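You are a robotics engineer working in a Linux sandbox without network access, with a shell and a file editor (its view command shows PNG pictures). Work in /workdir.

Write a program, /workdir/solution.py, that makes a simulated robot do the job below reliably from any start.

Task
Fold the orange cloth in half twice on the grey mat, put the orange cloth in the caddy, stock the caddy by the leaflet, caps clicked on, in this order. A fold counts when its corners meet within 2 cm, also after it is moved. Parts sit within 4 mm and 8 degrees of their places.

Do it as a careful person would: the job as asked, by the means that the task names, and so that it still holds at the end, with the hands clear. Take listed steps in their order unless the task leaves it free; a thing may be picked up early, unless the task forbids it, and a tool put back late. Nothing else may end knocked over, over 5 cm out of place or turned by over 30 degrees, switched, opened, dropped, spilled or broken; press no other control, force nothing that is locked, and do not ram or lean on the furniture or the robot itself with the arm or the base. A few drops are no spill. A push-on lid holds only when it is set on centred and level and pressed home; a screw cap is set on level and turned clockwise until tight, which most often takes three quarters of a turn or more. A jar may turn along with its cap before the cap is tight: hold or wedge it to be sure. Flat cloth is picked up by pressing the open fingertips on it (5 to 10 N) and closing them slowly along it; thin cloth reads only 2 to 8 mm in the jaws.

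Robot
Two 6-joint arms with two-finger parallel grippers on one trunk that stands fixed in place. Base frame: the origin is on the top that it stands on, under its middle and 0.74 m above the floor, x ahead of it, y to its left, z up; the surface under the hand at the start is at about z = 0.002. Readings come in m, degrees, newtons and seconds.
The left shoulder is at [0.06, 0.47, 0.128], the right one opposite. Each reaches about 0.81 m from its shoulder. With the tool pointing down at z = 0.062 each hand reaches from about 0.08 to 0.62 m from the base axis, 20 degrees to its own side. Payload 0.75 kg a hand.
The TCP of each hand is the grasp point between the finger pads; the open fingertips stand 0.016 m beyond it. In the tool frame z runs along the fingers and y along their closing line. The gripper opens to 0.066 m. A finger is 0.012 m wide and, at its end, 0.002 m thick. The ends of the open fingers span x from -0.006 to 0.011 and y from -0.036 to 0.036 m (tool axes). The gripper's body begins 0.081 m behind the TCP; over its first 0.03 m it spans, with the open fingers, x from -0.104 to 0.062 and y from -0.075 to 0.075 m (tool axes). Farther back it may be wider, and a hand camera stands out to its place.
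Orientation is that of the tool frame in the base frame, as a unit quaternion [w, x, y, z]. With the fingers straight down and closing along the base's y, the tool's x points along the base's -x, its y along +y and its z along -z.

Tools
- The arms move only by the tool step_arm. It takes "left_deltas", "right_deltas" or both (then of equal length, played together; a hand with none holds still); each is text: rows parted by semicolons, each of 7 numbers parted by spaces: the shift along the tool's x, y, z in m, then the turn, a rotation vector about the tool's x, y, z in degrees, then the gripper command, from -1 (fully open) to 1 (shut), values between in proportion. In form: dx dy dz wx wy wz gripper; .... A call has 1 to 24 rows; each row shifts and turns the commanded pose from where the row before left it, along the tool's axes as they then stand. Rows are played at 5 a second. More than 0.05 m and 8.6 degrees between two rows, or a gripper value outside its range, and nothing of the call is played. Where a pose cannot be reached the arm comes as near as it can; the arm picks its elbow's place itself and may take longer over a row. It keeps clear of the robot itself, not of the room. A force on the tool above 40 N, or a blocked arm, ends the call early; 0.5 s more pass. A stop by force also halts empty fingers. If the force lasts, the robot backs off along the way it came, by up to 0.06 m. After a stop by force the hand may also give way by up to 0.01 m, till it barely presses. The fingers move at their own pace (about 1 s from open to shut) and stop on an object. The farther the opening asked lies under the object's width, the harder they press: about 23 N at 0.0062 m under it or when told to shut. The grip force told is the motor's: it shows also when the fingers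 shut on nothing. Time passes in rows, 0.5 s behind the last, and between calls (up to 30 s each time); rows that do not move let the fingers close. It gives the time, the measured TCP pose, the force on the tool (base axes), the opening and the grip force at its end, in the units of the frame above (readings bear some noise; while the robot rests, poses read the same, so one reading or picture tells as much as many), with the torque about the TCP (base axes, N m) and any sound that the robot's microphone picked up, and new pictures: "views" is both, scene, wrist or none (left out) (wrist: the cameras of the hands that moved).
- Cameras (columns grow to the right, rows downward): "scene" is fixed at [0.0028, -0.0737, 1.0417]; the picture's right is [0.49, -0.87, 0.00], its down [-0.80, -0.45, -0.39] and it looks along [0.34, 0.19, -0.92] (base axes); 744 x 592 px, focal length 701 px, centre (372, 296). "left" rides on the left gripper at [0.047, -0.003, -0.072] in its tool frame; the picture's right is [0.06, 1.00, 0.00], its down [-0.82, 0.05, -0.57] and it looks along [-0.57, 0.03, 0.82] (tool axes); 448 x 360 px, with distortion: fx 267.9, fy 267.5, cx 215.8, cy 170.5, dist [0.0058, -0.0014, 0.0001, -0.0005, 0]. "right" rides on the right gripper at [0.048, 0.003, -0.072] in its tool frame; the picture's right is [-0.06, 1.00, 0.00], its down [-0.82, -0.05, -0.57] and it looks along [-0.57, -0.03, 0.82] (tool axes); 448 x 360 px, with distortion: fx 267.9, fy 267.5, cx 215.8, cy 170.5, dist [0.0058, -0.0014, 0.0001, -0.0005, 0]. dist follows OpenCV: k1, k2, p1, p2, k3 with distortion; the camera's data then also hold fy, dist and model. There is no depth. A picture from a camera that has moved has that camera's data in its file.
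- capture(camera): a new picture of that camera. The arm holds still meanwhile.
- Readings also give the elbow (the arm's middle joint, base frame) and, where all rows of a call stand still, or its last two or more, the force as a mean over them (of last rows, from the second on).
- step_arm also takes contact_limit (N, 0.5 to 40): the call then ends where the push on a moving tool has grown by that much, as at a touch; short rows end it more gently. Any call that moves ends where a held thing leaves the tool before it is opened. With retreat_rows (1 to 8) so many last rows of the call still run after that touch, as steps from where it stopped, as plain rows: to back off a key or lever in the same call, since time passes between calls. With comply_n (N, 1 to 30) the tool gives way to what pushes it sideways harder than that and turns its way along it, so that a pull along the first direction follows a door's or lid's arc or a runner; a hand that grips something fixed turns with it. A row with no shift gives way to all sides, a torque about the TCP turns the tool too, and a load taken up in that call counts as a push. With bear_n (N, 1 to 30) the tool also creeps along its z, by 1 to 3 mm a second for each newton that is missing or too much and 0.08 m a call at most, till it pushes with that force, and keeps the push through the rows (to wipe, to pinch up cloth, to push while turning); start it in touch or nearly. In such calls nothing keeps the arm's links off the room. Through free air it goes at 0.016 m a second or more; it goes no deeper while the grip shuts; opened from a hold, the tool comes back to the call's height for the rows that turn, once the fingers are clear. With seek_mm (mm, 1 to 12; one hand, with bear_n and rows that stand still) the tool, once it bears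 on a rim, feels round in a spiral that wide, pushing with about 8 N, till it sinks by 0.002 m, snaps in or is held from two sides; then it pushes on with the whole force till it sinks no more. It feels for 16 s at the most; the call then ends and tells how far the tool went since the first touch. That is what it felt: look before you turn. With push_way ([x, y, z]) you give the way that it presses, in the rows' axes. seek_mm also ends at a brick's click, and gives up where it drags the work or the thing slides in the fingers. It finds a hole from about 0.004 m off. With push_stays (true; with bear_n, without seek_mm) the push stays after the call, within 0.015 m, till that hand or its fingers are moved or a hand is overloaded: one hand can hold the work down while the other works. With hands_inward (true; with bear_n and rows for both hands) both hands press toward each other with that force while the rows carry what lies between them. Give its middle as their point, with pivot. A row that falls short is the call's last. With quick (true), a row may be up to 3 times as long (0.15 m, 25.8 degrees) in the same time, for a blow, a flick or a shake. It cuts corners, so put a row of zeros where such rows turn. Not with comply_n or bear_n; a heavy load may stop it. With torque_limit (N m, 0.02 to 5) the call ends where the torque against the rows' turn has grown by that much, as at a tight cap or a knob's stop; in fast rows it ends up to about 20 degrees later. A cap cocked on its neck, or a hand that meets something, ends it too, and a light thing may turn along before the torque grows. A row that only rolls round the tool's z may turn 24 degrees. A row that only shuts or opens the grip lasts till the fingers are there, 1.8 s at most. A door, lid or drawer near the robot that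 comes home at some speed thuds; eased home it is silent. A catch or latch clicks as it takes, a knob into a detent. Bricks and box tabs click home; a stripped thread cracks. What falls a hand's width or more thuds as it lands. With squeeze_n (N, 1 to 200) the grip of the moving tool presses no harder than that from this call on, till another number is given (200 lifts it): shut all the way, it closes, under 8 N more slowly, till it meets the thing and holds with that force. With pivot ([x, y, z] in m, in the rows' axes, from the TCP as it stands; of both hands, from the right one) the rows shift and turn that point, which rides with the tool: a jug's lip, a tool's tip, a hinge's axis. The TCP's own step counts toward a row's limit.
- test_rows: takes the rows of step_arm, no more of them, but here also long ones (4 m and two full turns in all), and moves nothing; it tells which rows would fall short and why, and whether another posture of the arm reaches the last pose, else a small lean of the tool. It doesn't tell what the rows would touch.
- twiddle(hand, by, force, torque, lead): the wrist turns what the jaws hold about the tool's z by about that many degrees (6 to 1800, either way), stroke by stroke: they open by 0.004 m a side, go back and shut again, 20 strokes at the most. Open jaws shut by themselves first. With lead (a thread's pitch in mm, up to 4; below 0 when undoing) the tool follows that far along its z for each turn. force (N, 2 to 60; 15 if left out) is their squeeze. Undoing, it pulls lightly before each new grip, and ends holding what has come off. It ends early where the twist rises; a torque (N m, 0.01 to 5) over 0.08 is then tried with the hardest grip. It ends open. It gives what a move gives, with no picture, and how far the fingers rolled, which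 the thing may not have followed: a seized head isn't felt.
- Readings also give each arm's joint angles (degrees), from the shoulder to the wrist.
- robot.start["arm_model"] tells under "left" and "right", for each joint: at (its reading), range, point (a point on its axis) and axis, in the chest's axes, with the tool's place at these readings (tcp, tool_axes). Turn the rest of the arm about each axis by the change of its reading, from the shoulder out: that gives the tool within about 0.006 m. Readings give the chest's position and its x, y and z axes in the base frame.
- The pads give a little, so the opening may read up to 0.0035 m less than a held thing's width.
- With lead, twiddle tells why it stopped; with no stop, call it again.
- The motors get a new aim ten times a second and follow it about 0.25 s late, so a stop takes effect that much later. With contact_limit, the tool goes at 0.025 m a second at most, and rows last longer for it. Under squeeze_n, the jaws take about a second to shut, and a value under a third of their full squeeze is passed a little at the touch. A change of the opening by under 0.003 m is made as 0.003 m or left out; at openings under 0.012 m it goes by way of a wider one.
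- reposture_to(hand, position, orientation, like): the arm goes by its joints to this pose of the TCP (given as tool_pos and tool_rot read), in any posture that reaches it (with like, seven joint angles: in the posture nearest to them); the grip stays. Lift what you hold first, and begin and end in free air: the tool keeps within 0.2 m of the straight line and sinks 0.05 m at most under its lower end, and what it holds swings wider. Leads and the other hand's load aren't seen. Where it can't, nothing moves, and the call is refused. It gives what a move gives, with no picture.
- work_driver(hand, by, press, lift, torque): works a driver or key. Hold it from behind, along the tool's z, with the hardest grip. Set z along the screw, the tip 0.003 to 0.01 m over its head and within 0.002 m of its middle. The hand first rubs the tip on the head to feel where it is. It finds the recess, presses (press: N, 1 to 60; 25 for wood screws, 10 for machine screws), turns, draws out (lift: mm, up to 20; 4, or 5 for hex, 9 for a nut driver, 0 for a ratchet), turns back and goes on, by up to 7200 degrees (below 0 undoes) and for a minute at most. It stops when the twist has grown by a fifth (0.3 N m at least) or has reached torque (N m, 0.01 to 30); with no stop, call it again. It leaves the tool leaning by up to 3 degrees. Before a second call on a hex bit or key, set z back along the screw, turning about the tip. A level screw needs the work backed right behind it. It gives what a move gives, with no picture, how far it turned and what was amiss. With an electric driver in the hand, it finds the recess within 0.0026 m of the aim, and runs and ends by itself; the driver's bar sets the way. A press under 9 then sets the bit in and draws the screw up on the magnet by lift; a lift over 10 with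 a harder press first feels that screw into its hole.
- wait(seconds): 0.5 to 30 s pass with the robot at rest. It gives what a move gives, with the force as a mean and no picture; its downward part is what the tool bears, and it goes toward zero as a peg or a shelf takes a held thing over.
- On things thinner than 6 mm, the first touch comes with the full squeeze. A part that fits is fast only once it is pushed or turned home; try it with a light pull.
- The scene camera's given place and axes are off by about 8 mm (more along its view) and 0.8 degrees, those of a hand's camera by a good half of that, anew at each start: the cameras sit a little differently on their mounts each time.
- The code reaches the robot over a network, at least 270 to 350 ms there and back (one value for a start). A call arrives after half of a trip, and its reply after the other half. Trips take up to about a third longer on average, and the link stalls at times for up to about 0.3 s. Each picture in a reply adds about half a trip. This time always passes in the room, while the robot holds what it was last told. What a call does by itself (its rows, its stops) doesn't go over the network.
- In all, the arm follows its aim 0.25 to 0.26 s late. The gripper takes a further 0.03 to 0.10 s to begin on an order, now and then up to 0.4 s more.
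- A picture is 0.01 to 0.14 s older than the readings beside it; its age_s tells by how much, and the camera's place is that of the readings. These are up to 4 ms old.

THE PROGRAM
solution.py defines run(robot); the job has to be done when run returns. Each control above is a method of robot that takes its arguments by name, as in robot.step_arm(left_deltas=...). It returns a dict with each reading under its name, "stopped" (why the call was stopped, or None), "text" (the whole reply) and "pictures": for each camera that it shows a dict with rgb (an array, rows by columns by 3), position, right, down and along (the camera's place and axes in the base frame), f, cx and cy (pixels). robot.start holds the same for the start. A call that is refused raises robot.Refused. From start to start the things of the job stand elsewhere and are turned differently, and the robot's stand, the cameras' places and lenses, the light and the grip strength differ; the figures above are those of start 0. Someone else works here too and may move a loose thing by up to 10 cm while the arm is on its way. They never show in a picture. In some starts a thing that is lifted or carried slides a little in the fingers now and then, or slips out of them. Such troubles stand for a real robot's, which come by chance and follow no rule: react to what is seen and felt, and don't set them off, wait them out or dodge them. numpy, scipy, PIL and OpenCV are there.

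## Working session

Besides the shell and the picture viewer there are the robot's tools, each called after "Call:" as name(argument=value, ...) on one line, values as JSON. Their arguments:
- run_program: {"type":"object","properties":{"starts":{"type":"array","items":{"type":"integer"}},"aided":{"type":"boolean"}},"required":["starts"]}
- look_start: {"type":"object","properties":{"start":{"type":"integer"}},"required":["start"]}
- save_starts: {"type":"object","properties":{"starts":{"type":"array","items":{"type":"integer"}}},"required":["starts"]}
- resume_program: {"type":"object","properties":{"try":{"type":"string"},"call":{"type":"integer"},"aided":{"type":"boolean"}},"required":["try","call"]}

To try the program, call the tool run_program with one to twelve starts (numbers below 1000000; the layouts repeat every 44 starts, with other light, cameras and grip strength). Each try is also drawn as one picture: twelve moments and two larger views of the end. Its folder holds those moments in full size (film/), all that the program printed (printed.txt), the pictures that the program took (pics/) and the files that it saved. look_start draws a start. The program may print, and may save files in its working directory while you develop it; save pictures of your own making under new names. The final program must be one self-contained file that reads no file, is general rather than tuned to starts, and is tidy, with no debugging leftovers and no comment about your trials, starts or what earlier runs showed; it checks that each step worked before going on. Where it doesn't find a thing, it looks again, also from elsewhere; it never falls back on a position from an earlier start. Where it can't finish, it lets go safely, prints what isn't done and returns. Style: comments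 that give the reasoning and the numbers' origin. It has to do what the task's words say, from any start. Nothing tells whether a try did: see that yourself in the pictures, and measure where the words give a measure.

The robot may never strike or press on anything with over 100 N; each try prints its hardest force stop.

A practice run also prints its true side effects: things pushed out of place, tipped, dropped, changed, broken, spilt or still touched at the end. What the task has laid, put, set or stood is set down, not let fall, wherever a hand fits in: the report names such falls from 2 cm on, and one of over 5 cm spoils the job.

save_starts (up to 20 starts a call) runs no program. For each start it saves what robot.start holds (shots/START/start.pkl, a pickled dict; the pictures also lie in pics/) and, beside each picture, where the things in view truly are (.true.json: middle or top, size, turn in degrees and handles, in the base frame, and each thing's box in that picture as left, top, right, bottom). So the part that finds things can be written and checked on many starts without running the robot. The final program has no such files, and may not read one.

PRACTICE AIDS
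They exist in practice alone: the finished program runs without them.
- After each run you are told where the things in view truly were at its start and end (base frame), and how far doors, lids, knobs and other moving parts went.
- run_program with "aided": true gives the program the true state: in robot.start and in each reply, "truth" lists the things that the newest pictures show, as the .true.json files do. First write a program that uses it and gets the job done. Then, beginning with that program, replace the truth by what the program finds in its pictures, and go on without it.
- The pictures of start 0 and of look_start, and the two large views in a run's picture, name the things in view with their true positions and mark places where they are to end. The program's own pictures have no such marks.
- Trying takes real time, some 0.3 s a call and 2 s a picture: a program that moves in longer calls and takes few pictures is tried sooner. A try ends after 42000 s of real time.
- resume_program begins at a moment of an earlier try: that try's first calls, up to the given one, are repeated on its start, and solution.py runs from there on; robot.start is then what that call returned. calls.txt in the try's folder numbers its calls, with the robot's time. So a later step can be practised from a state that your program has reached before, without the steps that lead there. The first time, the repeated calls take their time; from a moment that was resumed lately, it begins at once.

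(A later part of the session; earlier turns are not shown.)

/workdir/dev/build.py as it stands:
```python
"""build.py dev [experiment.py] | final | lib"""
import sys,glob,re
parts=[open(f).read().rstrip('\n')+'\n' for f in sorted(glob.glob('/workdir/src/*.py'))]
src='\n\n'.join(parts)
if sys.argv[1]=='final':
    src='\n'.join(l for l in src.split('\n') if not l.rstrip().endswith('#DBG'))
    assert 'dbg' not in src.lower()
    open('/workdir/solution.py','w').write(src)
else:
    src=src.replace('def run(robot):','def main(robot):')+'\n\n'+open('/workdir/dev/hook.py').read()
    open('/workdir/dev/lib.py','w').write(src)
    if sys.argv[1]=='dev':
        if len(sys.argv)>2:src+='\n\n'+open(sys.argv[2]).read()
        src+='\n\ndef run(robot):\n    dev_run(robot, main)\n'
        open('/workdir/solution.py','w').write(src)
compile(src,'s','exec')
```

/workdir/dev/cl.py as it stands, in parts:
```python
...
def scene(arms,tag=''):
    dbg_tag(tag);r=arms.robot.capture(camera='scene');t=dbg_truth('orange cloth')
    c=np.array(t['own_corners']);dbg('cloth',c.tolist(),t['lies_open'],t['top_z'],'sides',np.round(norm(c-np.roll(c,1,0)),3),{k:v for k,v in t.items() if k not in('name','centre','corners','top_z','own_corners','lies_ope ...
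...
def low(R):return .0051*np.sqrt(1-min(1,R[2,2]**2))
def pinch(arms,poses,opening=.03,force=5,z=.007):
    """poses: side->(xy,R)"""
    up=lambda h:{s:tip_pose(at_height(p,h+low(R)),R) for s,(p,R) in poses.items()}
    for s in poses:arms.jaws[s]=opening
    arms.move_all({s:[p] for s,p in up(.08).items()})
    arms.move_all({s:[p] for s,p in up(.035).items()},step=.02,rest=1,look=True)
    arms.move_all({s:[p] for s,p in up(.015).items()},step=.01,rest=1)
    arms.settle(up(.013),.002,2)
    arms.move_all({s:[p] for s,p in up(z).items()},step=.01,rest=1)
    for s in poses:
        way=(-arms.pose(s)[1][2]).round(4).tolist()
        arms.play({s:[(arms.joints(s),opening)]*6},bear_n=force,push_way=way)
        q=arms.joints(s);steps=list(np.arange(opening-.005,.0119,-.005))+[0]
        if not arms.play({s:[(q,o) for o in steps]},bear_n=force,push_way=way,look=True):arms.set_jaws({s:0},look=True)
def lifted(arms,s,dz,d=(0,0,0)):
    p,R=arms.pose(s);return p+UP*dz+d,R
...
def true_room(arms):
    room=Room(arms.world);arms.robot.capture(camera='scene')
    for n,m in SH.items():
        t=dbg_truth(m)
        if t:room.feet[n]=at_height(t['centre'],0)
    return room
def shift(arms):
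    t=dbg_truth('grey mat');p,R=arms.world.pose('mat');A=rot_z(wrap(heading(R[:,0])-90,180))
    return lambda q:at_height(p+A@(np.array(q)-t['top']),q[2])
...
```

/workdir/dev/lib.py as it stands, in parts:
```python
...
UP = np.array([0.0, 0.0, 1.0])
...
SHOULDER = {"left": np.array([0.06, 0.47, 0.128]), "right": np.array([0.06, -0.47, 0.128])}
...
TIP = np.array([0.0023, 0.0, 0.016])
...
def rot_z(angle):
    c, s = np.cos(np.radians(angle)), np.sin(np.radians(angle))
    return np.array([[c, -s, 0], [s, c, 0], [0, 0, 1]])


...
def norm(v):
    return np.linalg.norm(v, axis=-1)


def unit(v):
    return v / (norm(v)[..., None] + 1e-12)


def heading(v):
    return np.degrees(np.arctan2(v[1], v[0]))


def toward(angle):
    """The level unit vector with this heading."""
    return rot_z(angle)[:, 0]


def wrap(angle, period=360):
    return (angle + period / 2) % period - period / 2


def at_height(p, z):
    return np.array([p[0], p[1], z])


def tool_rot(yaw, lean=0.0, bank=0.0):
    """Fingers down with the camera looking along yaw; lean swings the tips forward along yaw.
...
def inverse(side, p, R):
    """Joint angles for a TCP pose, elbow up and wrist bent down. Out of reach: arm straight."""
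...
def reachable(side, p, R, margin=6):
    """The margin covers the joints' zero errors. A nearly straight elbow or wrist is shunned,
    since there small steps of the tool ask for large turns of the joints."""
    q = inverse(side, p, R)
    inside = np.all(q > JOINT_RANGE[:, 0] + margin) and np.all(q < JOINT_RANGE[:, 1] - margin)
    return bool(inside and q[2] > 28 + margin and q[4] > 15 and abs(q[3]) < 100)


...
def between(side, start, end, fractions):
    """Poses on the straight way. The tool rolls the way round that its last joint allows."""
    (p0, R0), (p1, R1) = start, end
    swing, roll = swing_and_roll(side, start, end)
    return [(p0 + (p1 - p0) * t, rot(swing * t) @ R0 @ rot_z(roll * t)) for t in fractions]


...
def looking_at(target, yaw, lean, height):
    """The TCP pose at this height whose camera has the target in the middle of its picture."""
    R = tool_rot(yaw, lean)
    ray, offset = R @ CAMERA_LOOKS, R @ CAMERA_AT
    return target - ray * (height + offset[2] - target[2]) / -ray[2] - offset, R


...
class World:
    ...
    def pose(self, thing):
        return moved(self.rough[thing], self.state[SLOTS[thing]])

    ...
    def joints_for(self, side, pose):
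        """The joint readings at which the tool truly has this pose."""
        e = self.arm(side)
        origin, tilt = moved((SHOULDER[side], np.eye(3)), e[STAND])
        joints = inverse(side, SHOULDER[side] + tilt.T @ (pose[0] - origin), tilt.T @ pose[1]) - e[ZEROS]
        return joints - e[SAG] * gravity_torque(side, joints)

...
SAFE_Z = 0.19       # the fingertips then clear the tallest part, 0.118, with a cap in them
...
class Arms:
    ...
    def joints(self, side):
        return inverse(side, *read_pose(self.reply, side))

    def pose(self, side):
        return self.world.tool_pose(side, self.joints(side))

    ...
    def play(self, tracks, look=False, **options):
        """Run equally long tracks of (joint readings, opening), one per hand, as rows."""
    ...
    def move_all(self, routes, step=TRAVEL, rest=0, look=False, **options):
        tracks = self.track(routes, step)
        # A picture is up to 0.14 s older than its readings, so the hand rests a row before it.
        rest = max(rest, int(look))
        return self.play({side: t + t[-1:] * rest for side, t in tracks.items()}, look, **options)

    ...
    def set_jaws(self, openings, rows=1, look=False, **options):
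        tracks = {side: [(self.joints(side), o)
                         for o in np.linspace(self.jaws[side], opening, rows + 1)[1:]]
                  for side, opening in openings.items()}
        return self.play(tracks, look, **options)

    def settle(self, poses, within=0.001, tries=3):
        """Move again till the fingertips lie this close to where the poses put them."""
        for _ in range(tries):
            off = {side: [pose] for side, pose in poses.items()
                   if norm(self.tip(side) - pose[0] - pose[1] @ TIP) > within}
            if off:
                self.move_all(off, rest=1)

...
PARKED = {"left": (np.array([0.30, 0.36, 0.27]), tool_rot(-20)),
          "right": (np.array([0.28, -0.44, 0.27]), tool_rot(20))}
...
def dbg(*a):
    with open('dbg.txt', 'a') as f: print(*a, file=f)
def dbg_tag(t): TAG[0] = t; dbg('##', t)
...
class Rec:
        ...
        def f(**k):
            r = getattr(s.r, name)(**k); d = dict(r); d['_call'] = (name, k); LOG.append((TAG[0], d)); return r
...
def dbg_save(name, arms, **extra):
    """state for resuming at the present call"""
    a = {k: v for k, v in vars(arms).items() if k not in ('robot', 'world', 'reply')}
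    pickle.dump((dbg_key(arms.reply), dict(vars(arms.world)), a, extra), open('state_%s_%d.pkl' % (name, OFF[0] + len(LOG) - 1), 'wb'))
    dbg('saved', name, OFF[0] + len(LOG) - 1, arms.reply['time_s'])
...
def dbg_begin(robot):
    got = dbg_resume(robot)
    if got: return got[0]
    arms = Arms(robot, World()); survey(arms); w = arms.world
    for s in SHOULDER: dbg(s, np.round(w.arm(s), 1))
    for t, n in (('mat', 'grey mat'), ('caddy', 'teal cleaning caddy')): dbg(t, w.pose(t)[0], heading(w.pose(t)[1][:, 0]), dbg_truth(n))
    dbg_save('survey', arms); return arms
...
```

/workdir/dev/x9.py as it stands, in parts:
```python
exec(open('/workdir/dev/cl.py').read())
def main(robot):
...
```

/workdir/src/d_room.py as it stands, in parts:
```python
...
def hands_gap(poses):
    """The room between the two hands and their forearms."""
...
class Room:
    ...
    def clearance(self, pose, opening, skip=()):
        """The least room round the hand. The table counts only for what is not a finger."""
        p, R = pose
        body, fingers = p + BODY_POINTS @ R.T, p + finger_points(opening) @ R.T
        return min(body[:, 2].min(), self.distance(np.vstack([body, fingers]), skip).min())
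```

View /workdir/dev/v/a.png

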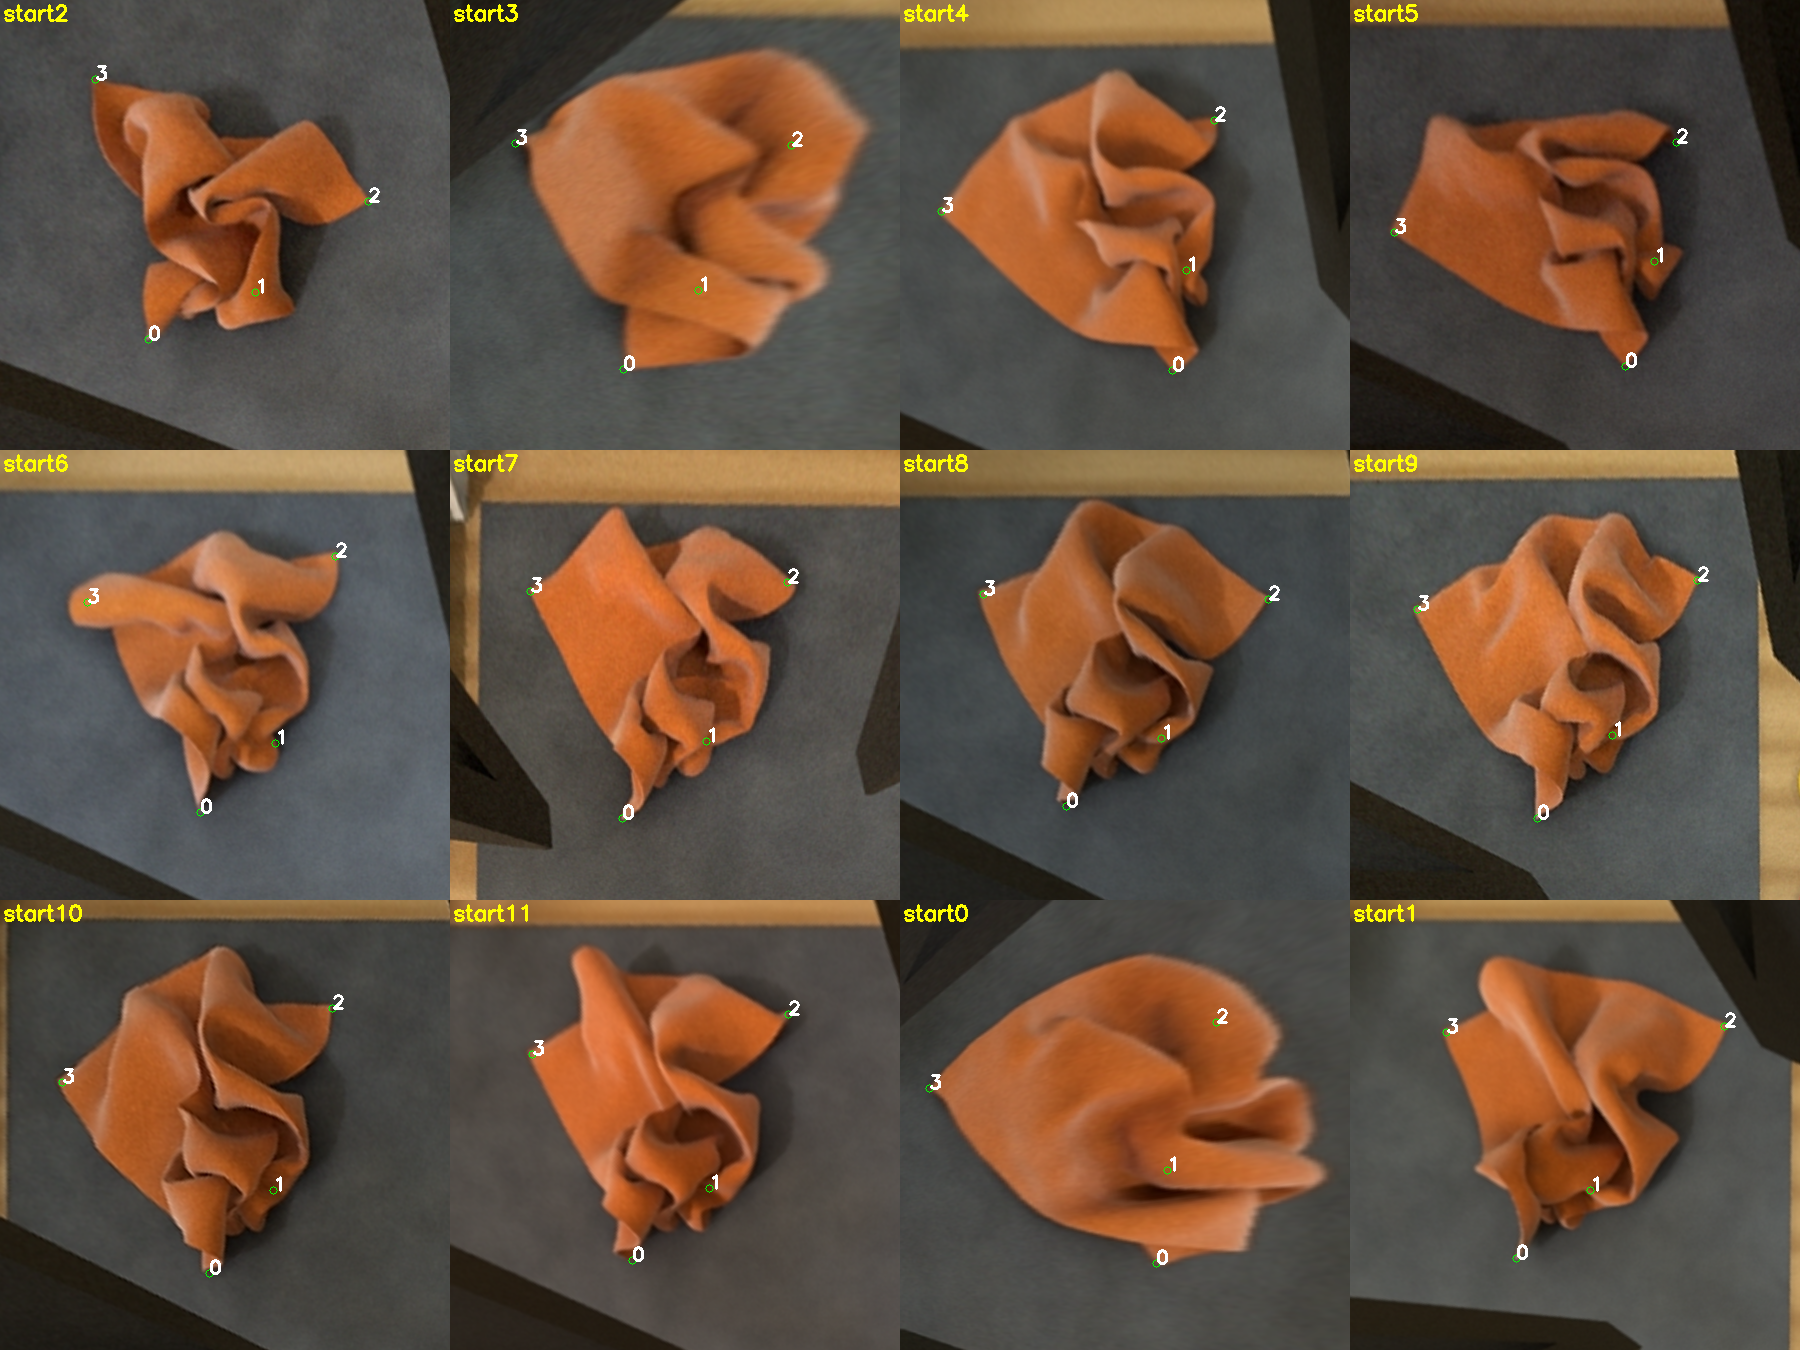

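```bash
cd /workdir; cat >> src/d_room.py <<'E'


def tip_pose(tip, angles):
    """The TCP pose that has the fingertips' end at this place; angles as tool_rot() takes them."""
    R = tool_rot(*angles)
    return tip - R @ TIP, R


def strain(side, pose):
    """A cost, in the measure of degrees of tilt, that grows as the elbow straightens."""
    return 3 * max(0, 62 - inverse(side, *pose)[2]) if reachable(side, *pose) else np.inf


def stances(room, side, choices, opening, rises=(0,), skip=(), most=30):
    """The usable ones among (cost, fingertip place, angles), best first, also when so much higher."""
    rated = [(cost + np.hypot(*angles[1:]) + max(strain(side, tip_pose(tip + UP * h, angles)) for h in rises),
              tip, angles) for cost, tip, angles in choices]
    usable = []
    for cost, tip, angles in sorted(rated, key=lambda choice: choice[0]):
        if cost == np.inf or len(usable) == most:
            break
        clear = min(room.clearance(tip_pose(tip + UP * h, angles), opening, skip) for h in rises)
        if clear > 0.008:
            usable.append((cost + 3000 * max(0, 0.022 - clear), tip, angles))
    return sorted(usable, key=lambda choice: choice[0])


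def best_stance(room, choices, opening, rises=(0,)):
    """For one hand or two that leave each other room: {side: (fingertip place, angles)}, or None."""
    each = [stances(room, side, options, opening, rises, most=60) for side, options in choices.items()]
    for together in sorted(itertools.product(*each), key=lambda pair: sum(choice[0] for choice in pair)):
        stance = {side: choice[1:] for side, choice in zip(choices, together)}
        if len(stance) == 1 or hands_gap({side: tip_pose(*stance[side]) for side in stance}) > 0.02:
            return stance
    return None


def travel(arms, goals, look=False):
    """Up to the safe height, across and down. A hand that would be in the way is parked first."""
    def routes(ends):
        result = {}
        for side, (q, S) in ends.items():
            p, R = arms.pose(side)
            result[side] = [(at_height(p, max(p[2], SAFE_Z)), R), (at_height(q, max(q[2], SAFE_Z)), S), (q, S)]
        return result

    def roomy(ends):
        ways = {side: [arms.pose(side)] * 9 for side in SHOULDER}
        ways.update({side: between(side, *route[:2], np.linspace(0.2, 1, 8)) + route[2:]
                     for side, route in routes(ends).items()})
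        return all(hands_gap(dict(zip(ways, poses))) > 0.015 for poses in zip(*ways.values()))

    if not roomy(goals):
        arms.move_all(routes(PARKED))
    return arms.move_all(routes(goals), look=look)
E
cat > src/g_cloth.py <<'E'
# ---------------------------------------------------------------------------------------------
# Handling the cloth
# ---------------------------------------------------------------------------------------------

SIDE = 0.277        # of the cloth, as it measures lying flat
LAYER = 0.0013      # its thickness, from the heights at which the fingertips meet it
PINCH = 0.032       # a narrower pinch raises too low a pleat to hold
SCOOP = 0.044
LEANS = range(-30, 46, 5)
BANKS = (0, -15, 15, -30, 30, -45, 45)


def raised(stance, z):
    """Poses with the lowest corner of the fingertips, which are 0.01 wide, at this height."""
    return {side: tip_pose(at_height(tip, z + 0.005 * abs(np.sin(np.radians(angles[1])))), angles)
            for side, (tip, angles) in stance.items()}


def one_step(poses):
    return {side: [pose] for side, pose in poses.items()}


def bear(arms, side, track, **options):
    """Run a track while pressing straight down with the 5 N that take hold of cloth."""
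    return arms.play({side: track}, bear_n=5, push_way=(-arms.pose(side)[1][2]).round(4).tolist(), **options)


def come_down(arms, stance, openings, top):
    """Bring open fingertips to just over the cloth; the arms are too stiff to go further unfelt."""
    arms.jaws.update(openings)
    travel(arms, raised(stance, top + 0.03))
    arms.move_all(one_step(raised(stance, top + 0.012)), step=0.01, rest=1)
    arms.settle(raised(stance, top + 0.008), 0.0015)
    arms.move_all(one_step(raised(stance, top + 0.004)), rest=1)


def pinch(arms, side, sweep=None):
    """Press and shut. With sweep, the hand goes that way so that only the finger behind travels."""
    opening = arms.jaws[side]
    bear(arms, side, [(arms.joints(side), opening)] * 5)
    p, R = arms.pose(side)
    track = [(arms.joints(side), 0)]
    if sweep is not None:
        track = [(arms.world.joints_for(side, (p + sweep * (opening - o) / 2, R)), o if o > 0.01 else 0)
                 for o in np.linspace(opening, 0.006, 7)[1:]]
    if not bear(arms, side, track, look=True):
        arms.set_jaws({side: 0})


def unpinch(arms, side, opening):
    """Open while pressing, so that the fingertips pull their pleat flat again."""
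    bear(arms, side, [(arms.joints(side), 0)] * 5)
    bear(arms, side, [(arms.joints(side), o) for o in np.linspace(0.014, opening, 5)] + [(arms.joints(side), opening)], look=True)


def corner_choices(corner, inward):
    """Pinches from all sides that have both fingertips 4 mm inside the edges of a square corner."""
    edges = np.array([toward(inward - 45), toward(inward + 45)])
    choices = []
    for turn in range(0, 360, 15):
        yaw = inward + turn
        insets = 0.004 + PINCH / 2 * np.abs(edges @ toward(yaw + 90)) + 0.004 * np.abs(edges @ toward(yaw))
        choices += [(abs(wrap(turn, 180)) / 6, corner + insets @ edges, (yaw, lean, 0)) for lean in LEANS]
    return choices


def edge_choices(tip, inward):
    """Pinches whose pleat runs inward from an edge."""
    return [(2 * abs(off), tip, (inward + flip + off, lean, 0))
            for flip in (0, 180) for off in (0, -8, 8, -16, 16) for lean in LEANS]


def scoop_choices(edge, inward):
    """The outer finger stands on the mat; 6 degrees of bank leave the inner one on the layers."""
    tip = edge + toward(inward) * (SCOOP / 2 - 0.007)
    return [(2 * abs(off), tip, (inward - 90 * sign + off, lean, 6 * sign))
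            for sign in (1, -1) for off in (0, -10, 10, -20, 20) for lean in LEANS]


def carried(room, before, tips, turns, level=False):
    """A stance at new places, with the hands turned along with the cloth and tilted as need be."""
    choices = {side: [(abs(off) + np.hypot(lean - angles[1], bank - angles[2]) / 2, tips[side],
                       (angles[0] + turns[side] + off, lean, bank))
                      for off in (0, -12, 12, -24, 24) for lean in LEANS for bank in BANKS[:1 if level else None]]
               for side, (_, angles) in before.items()}
    return best_stance(room, choices, PINCH if level else 0)


def plan_laying(room, stance, ends, turns, way, length, drag, level=False):
    """Stances that lift the cloth clear, touch its hem down and draw it along way to the ends.

    The hands go further than they sink, by drag, which pulls what has been laid straight.
    """
    def places(back, z):
        return {side: at_height(end - way * back, z) for side, end in ends.items()}

    top, plan = length + 0.025, []
    stops = [({side: at_height(tip, top) for side, (tip, _) in stance.items()}, dict.fromkeys(stance, 0)),
             (places(length + drag, top), turns), (places((length + drag) * 0.55, length * 0.55), turns),
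             (places(0.012, 0.03), turns), (places(0, 0.014), turns)]
    for k, (tips, turned) in enumerate(stops):
        before = {side: (None, (stance[side][1][0], *(plan[-1] if plan else stance)[side][1][1:])) for side in stance}
        plan.append(carried(room, before, tips, turned, level and k >= 3))
        if plan[-1] is None:
            return None
    return plan


def lay(arms, plan, dbg=None):
    for k, (stance, step, rest) in enumerate(zip(plan, (0.015, 0.015, 0.012, 0.012, 0.006), (2, 5, 0, 0, 1))):
        arms.move_all({side: [tip_pose(*stance[side])] for side in stance}, step=step, rest=rest, look=True)
        if dbg: dbg(k)
E
cat > dev/x10.py <<'E'
exec(open('/workdir/dev/cl.py').read())
def corners(arms,tag):
    c,mid=scene(arms,tag);f=shift(arms);return np.array([f(q) for q in c]),f(mid)
def show(x):dbg('plan',[{s:np.round(np.r_[st[s][0][:2]*1e3,wrap(st[s][1][0]),st[s][1][1:]]).astype(int).tolist() for s in st} for st in x])
def away(arms,sides):arms.move_all({s:[lifted(arms,s,.02),lifted(arms,s,.06)] for s in sides},step=.012)
def topv(arms,c,tag):
    arms.jaws.update(left=.066,right=.066);dbg_tag(tag);y=heading(c-SHOULDER['right'])
    travel(arms,{'left':PARKED['left'],'right':looking_at(c+toward(y)*.03,y,-20,.25)},look=True)
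def centre(room):
    m=room.world.pose('mat')[0];return np.array([m[0]-.04,np.clip(-.11,m[1]-.06,m[1]+.06),0])
def spread(arms,room):
    c,mid=corners(arms,'begin');C=centre(room)
    P={'left':at_height(c[3],.004),'right':at_height(c[2],.004)};inw={s:heading(mid-P[s]) for s in P}
    st=best_stance(room,{s:corner_choices(P[s],inw[s]) for s in P},PINCH,(0,.05));show([st])
    turns={'left':wrap(-135-inw['left']),'right':wrap(135-inw['right'])}
    ends={s:C+np.array([1,g,0])*(SIDE/2-.003)+rot_z(turns[s])@(st[s][0]-P[s])*[1,1,0] for s,g in(('left',1),('right',-1))}
    plan=plan_laying(room,st,ends,turns,toward(0),SIDE-.02,.04,True);show(plan)
    come_down(arms,st,dict.fromkeys(P,PINCH),.004)
    for s in P:pinch(arms,s)
    arms.move_all(one_step(raised(st,.04)),step=.008,look=True)
    lay(arms,plan,lambda k:scene(arms,'lay%d'%k))
    arms.move_all(one_step(raised(plan[-1],.009)),rest=1)
    for s in P:unpinch(arms,s,PINCH+.004)
    away(arms,P);topv(arms,C,'top0');dbg_save('flat',arms)
def fold1(arms,room):
    c,mid=corners(arms,'flat');C=centre(room)
    a,b=c[0],c[1];e=unit(at_height(a-b,0));n=np.cross(e,UP)
    dl=unit(at_height(c[3]-a,0));dr=unit(at_height(c[2]-b,0))
    P={'left':at_height(a+dl*SIDE/2-e*.011,.004),'right':at_height(b+dr*SIDE/2+e*.011,.004)};u=heading(P['left']-P['right']);span=norm(P['left']-P['right'])
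    st=best_stance(room,{'left':edge_choices(P['left'],u+180),'right':edge_choices(P['right'],u)},PINCH,(0,.05));show([st])
    U=62;M=C+[-.06,.02,0];ends={'left':M+toward(U)*span/2,'right':M-toward(U)*span/2}
    plan=plan_laying(room,st,ends,dict.fromkeys(P,wrap(U-u)),toward(U+90),SIDE/2,.04);show(plan)
    come_down(arms,st,dict.fromkeys(P,PINCH),.004)
    for s in P:pinch(arms,s)
    arms.move_all(one_step(raised(st,.04)),step=.008,look=True)
    lay(arms,plan,lambda k:k in(0,4) and scene(arms,'f1_%d'%k))
    arms.set_jaws(dict.fromkeys(P,.024),rows=2);away(arms,P);topv(arms,C,'top1');dbg_save('fold1',arms)
def fold2(arms,room):
    c,mid=corners(arms,'strip');C=centre(room)
    e=unit(at_height(c[0]+c[3]-c[1]-c[2],0));n=np.cross(UP,e);u=heading(n);m=at_height(c.mean(0),.005)
    spread_=abs((c[0]+c[1]-c[2]-c[3])@n)/4
    edge=m-n*spread_;fold=m+n*(SIDE/2-.002)
    st=best_stance(room,{'left':edge_choices(fold-n*.009,u+180),'right':scoop_choices(edge,u)},SCOOP,(0,.05));show([st])
    held={'left':st['left'],'right':(st['right'][0]+n*(SCOOP/2-.003),st['right'][1])};span=norm(held['left'][0]-held['right'][0])
    U=140;M=C+[.03,.08,0];ends={'left':M+toward(U)*span/2,'right':M-toward(U)*span/2}
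    plan=plan_laying(room,held,ends,dict.fromkeys(st,wrap(U-u)),toward(U-90),SIDE/2,.04);show(plan)
    come_down(arms,st,{'left':PINCH+.004,'right':SCOOP},.005)
    pinch(arms,'left');pinch(arms,'right',n)
    arms.move_all(one_step(raised(held,.04)),step=.008,look=True)
    lay(arms,plan,lambda k:k in(0,4) and scene(arms,'f2_%d'%k))
    arms.set_jaws(dict.fromkeys(st,.026),rows=2);away(arms,st);topv(arms,C,'top2');dbg_save('fold2',arms);scene(arms,'end')
def main(robot):
    arms=dbg_begin(robot);room=true_room(arms)
    spread(arms,room);fold1(arms,room);fold2(arms,room)
E
sed -i 's/^def pinch(arms,poses/def pinch_old(arms,poses/; s/^def tip_pose.*$//; /^def strain/,+2d' dev/cl.py
python dev/build.py dev dev/x10.py
```

```text
(no output)
```

Call:
run_program(starts=[0,7,8,10], aided=true)

```text
start 0: the program ran to its end; ended at 274 s after 100 calls; force stops 0; side effects: none; picture: runs/017_start0/film.png
truly, at the start (base frame, m): orange cloth middle [0.381, -0.173, 0.019], its own corners [[0.276, -0.209, 0.003], [0.348, -0.218, 0.003], [0.462, -0.253, 0.005], [0.412, -0.032, 0.004]], 42% lying open; grey mat top [0.375, -0.195, 0.002], turned -90.0 degrees; caddy top [0.446, 0.15, 0.004], turned -90.0 degrees; white spray bottle middle [0.246, 0.084, 0.048], turned -31.0 degrees; red air blower middle [0.496, 0.309, 0.059], turned -15.0 degrees; yellow swab tube middle [0.184, 0.092, 0.039], turned -4.0 degrees; green putty pot middle [0.306, 0.296, 0.022], turned 154.0 degrees; blue bottle cap middle [0.372, 0.416, 0.015], turned -125.0 degrees; black tube cap middle [0.277, 0.429, 0.009], turned 158.0 degrees; green pot lid middle [0.203, 0.375, 0.008], turned 68.0 degrees; teal cleaning caddy middle [0.415, 0.15, 0.017],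 turned -90.0 degrees; leaflet middle [0.644, 0.235, 0.133], turned -90.0 degrees
truly, at the end (base frame, m): orange cloth middle [0.352, -0.148, 0.013], its own corners [[0.457, -0.051, 0.005], [0.334, -0.284, 0.01], [0.415, -0.224, 0.007], [0.412, -0.184, 0.003]], 34% lying open; grey mat top [0.375, -0.195, 0.002], turned -90.0 degrees; caddy top [0.446, 0.15, 0.004], turned -90.0 degrees; white spray bottle middle [0.246, 0.084, 0.048], turned -31.0 degrees; red air blower middle [0.496, 0.309, 0.059], turned -15.0 degrees; yellow swab tube middle [0.184, 0.092, 0.039], turned -4.0 degrees; green putty pot middle [0.306, 0.296, 0.022], turned 154.0 degrees; blue bottle cap middle [0.372, 0.416, 0.015], turned -125.0 degrees; black tube cap middle [0.277, 0.429, 0.009], turned 158.0 degrees; green pot lid middle [0.203, 0.375, 0.008], turned 68.0 degrees; teal cleaning caddy middle [0.415, 0.15, 0.017], turned -90.0 degrees; leaflet middle [0.644, 0.235, 0.133], turned -90.0 degrees; red data lead middle [0.233, -0.503, 0.002]; blue data lead middle [0.427, -0.503, 0.002]

start 7: the program ran to its end; ended at 293 s after 104 calls; force stops 0; side effects: none; picture: runs/017_start7/film.png
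truly, at the start (base frame, m): orange cloth middle [0.429, -0.137, 0.02], its own corners [[0.321, -0.098, 0.007], [0.382, -0.161, 0.003], [0.505, -0.222, 0.003], [0.495, -0.025, 0.004]], 34% lying open; grey mat top [0.375, -0.195, 0.002], turned -90.0 degrees; caddy top [0.446, 0.15, 0.004], turned -90.0 degrees; white spray bottle middle [0.321, 0.346, 0.048], turned 127.0 degrees; red air blower middle [0.127, 0.036, 0.059], turned -154.0 degrees; yellow swab tube middle [0.129, 0.275, 0.039], turned 77.0 degrees; green putty pot middle [0.221, 0.163, 0.022], turned 175.0 degrees; blue bottle cap middle [0.509, 0.346, 0.015], turned 110.0 degrees; black tube cap middle [0.422, 0.383, 0.009], turned -136.0 degrees; green pot lid middle [0.205, 0.223, 0.008], turned -173.0 degrees; teal cleaning caddy middle [0.415, 0.15, 0.017], turned -90.0 degrees; leaflet middle [0.644, 0.235, 0.133], turned -90.0 degrees
truly, at the end (base frame, m): orange cloth middle [0.334, -0.107, 0.01], its own corners [[0.332, -0.2, 0.003], [0.34, -0.193, 0.01], [0.342, -0.203, 0.01], [0.368, -0.166, 0.006]], 25% lying open; grey mat top [0.375, -0.195, 0.002], turned -90.0 degrees; caddy top [0.446, 0.15, 0.004], turned -90.0 degrees; white spray bottle middle [0.321, 0.346, 0.048], turned 127.0 degrees; red air blower middle [0.127, 0.036, 0.059], turned -154.0 degrees; yellow swab tube middle [0.129, 0.275, 0.039], turned 77.0 degrees; green putty pot middle [0.221, 0.163, 0.022], turned 175.0 degrees; blue bottle cap middle [0.509, 0.346, 0.015], turned 110.0 degrees; black tube cap middle [0.422, 0.383, 0.009], turned -136.0 degrees; green pot lid middle [0.205, 0.223, 0.008], turned -173.0 degrees; teal cleaning caddy middle [0.415, 0.15, 0.017], turned -90.0 degrees; leaflet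 middle [0.644, 0.235, 0.133], turned -90.0 degrees; yellow data lead middle [0.33, -0.503, 0.002]; red data lead middle [0.233, -0.503, 0.002]; blue data lead middle [0.427, -0.503, 0.002]; black case hood middle [0.205, 0.76, 0.076], turned -90.0 degrees

start 8: the program ran to its end; ended at 289 s after 102 calls; force stops 0; side effects: none; picture: runs/017_start8/film.png
truly, at the start (base frame, m): orange cloth middle [0.424, -0.127, 0.02], its own corners [[0.327, -0.078, 0.004], [0.379, -0.151, 0.003], [0.483, -0.235, 0.007], [0.49, -0.015, 0.004]], 37% lying open; grey mat top [0.375, -0.095, 0.002], turned -90.0 degrees; caddy top [0.446, 0.25, 0.004], turned -90.0 degrees; white spray bottle middle [0.117, 0.15, 0.048], turned 85.0 degrees; red air blower middle [0.337, 0.418, 0.059], turned -103.0 degrees; yellow swab tube middle [0.229, 0.344, 0.039], turned -78.0 degrees; green putty pot middle [0.199, 0.255, 0.022], turned 10.0 degrees; blue bottle cap middle [0.462, 0.497, 0.015], turned -143.0 degrees; black tube cap middle [0.47, 0.409, 0.009], turned 55.0 degrees; green pot lid middle [0.038, 0.28, 0.008], turned 52.0 degrees; teal cleaning caddy middle [0.415, 0.25, 0.017], turned -90.0 degrees; leaflet middle [0.644, 0.335, 0.133], turned -90.0 degrees
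truly, at the end (base frame, m): orange cloth middle [0.35, -0.076, 0.009], its own corners [[0.382, -0.131, 0.003], [0.347, -0.175, 0.014], [0.328, -0.183, 0.007], [0.405, -0.125, 0.003]], 29% lying open; grey mat top [0.375, -0.095, 0.002], turned -90.0 degrees; caddy top [0.446, 0.25, 0.004], turned -90.0 degrees; white spray bottle middle [0.117, 0.15, 0.048], turned 85.0 degrees; red air blower middle [0.337, 0.418, 0.059], turned -103.0 degrees; yellow swab tube middle [0.229, 0.344, 0.039], turned -78.0 degrees; green putty pot middle [0.199, 0.255, 0.022], turned 10.0 degrees; blue bottle cap middle [0.462, 0.497, 0.015], turned -143.0 degrees; black tube cap middle [0.47, 0.409, 0.009], turned 55.0 degrees; green pot lid middle [0.038, 0.28, 0.008], turned 52.0 degrees; teal cleaning caddy middle [0.415, 0.25, 0.017], turned -90.0 degrees; yellow data lead middle [0.33, -0.403, 0.002]; red data lead middle [0.233, -0.403, 0.002]; blue data lead middle [0.427, -0.403, 0.002]; leaflet middle [0.644, 0.335, 0.133], turned -90.0 degrees; yellow data plug middle [0.306, -0.495, 0.004], turned 90.0 degrees

start 10: the program ran to its end; ended at 286 s after 103 calls; force stops 0; side effects: none; picture: runs/017_start10/film.png
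truly, at the start (base frame, m): orange cloth middle [0.404, -0.106, 0.019], its own corners [[0.293, -0.09, 0.003], [0.357, -0.139, 0.003], [0.496, -0.185, 0.005], [0.439, 0.023, 0.004]], 40% lying open; grey mat top [0.375, -0.145, 0.002], turned -90.0 degrees; caddy top [0.446, 0.2, 0.004], turned -90.0 degrees; white spray bottle middle [0.247, 0.122, 0.048], turned -156.0 degrees; red air blower middle [0.387, 0.364, 0.059], turned 163.0 degrees; yellow swab tube middle [0.295, 0.338, 0.039], turned 134.0 degrees; green putty pot middle [0.183, 0.157, 0.022], turned 73.0 degrees; blue bottle cap middle [0.509, 0.375, 0.015], turned 149.0 degrees; black tube cap middle [0.501, 0.456, 0.009], turned 145.0 degrees; green pot lid middle [0.12, 0.289, 0.008], turned -73.0 degrees; teal cleaning caddy middle [0.415, 0.2, 0.017], turned -90.0 degrees; leaflet middle [0.644, 0.285, 0.133], turned -90.0 degrees
truly, at the end (base frame, m): orange cloth middle [0.31, -0.079, 0.015], its own corners [[0.263, -0.132, 0.003], [0.276, -0.165, 0.003], [0.297, -0.165, 0.027], [0.361, -0.148, 0.006]], 28% lying open; grey mat top [0.375, -0.145, 0.002], turned -90.0 degrees; caddy top [0.446, 0.2, 0.004], turned -90.0 degrees; white spray bottle middle [0.247, 0.122, 0.048], turned -156.0 degrees; red air blower middle [0.387, 0.364, 0.059], turned 163.0 degrees; yellow swab tube middle [0.295, 0.338, 0.039], turned 134.0 degrees; green putty pot middle [0.183, 0.157, 0.022], turned 73.0 degrees; blue bottle cap middle [0.509, 0.375, 0.015], turned 149.0 degrees; black tube cap middle [0.501, 0.456, 0.009], turned 145.0 degrees; green pot lid middle [0.12, 0.289, 0.008], turned -73.0 degrees; teal cleaning caddy middle [0.415, 0.2, 0.017], turned -90.0 degrees; leaflet middle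 [0.644, 0.285, 0.133], turned -90.0 degrees; yellow data lead middle [0.33, -0.453, 0.002]; red data lead middle [0.233, -0.453, 0.002]; blue data lead middle [0.427, -0.453, 0.002]
```

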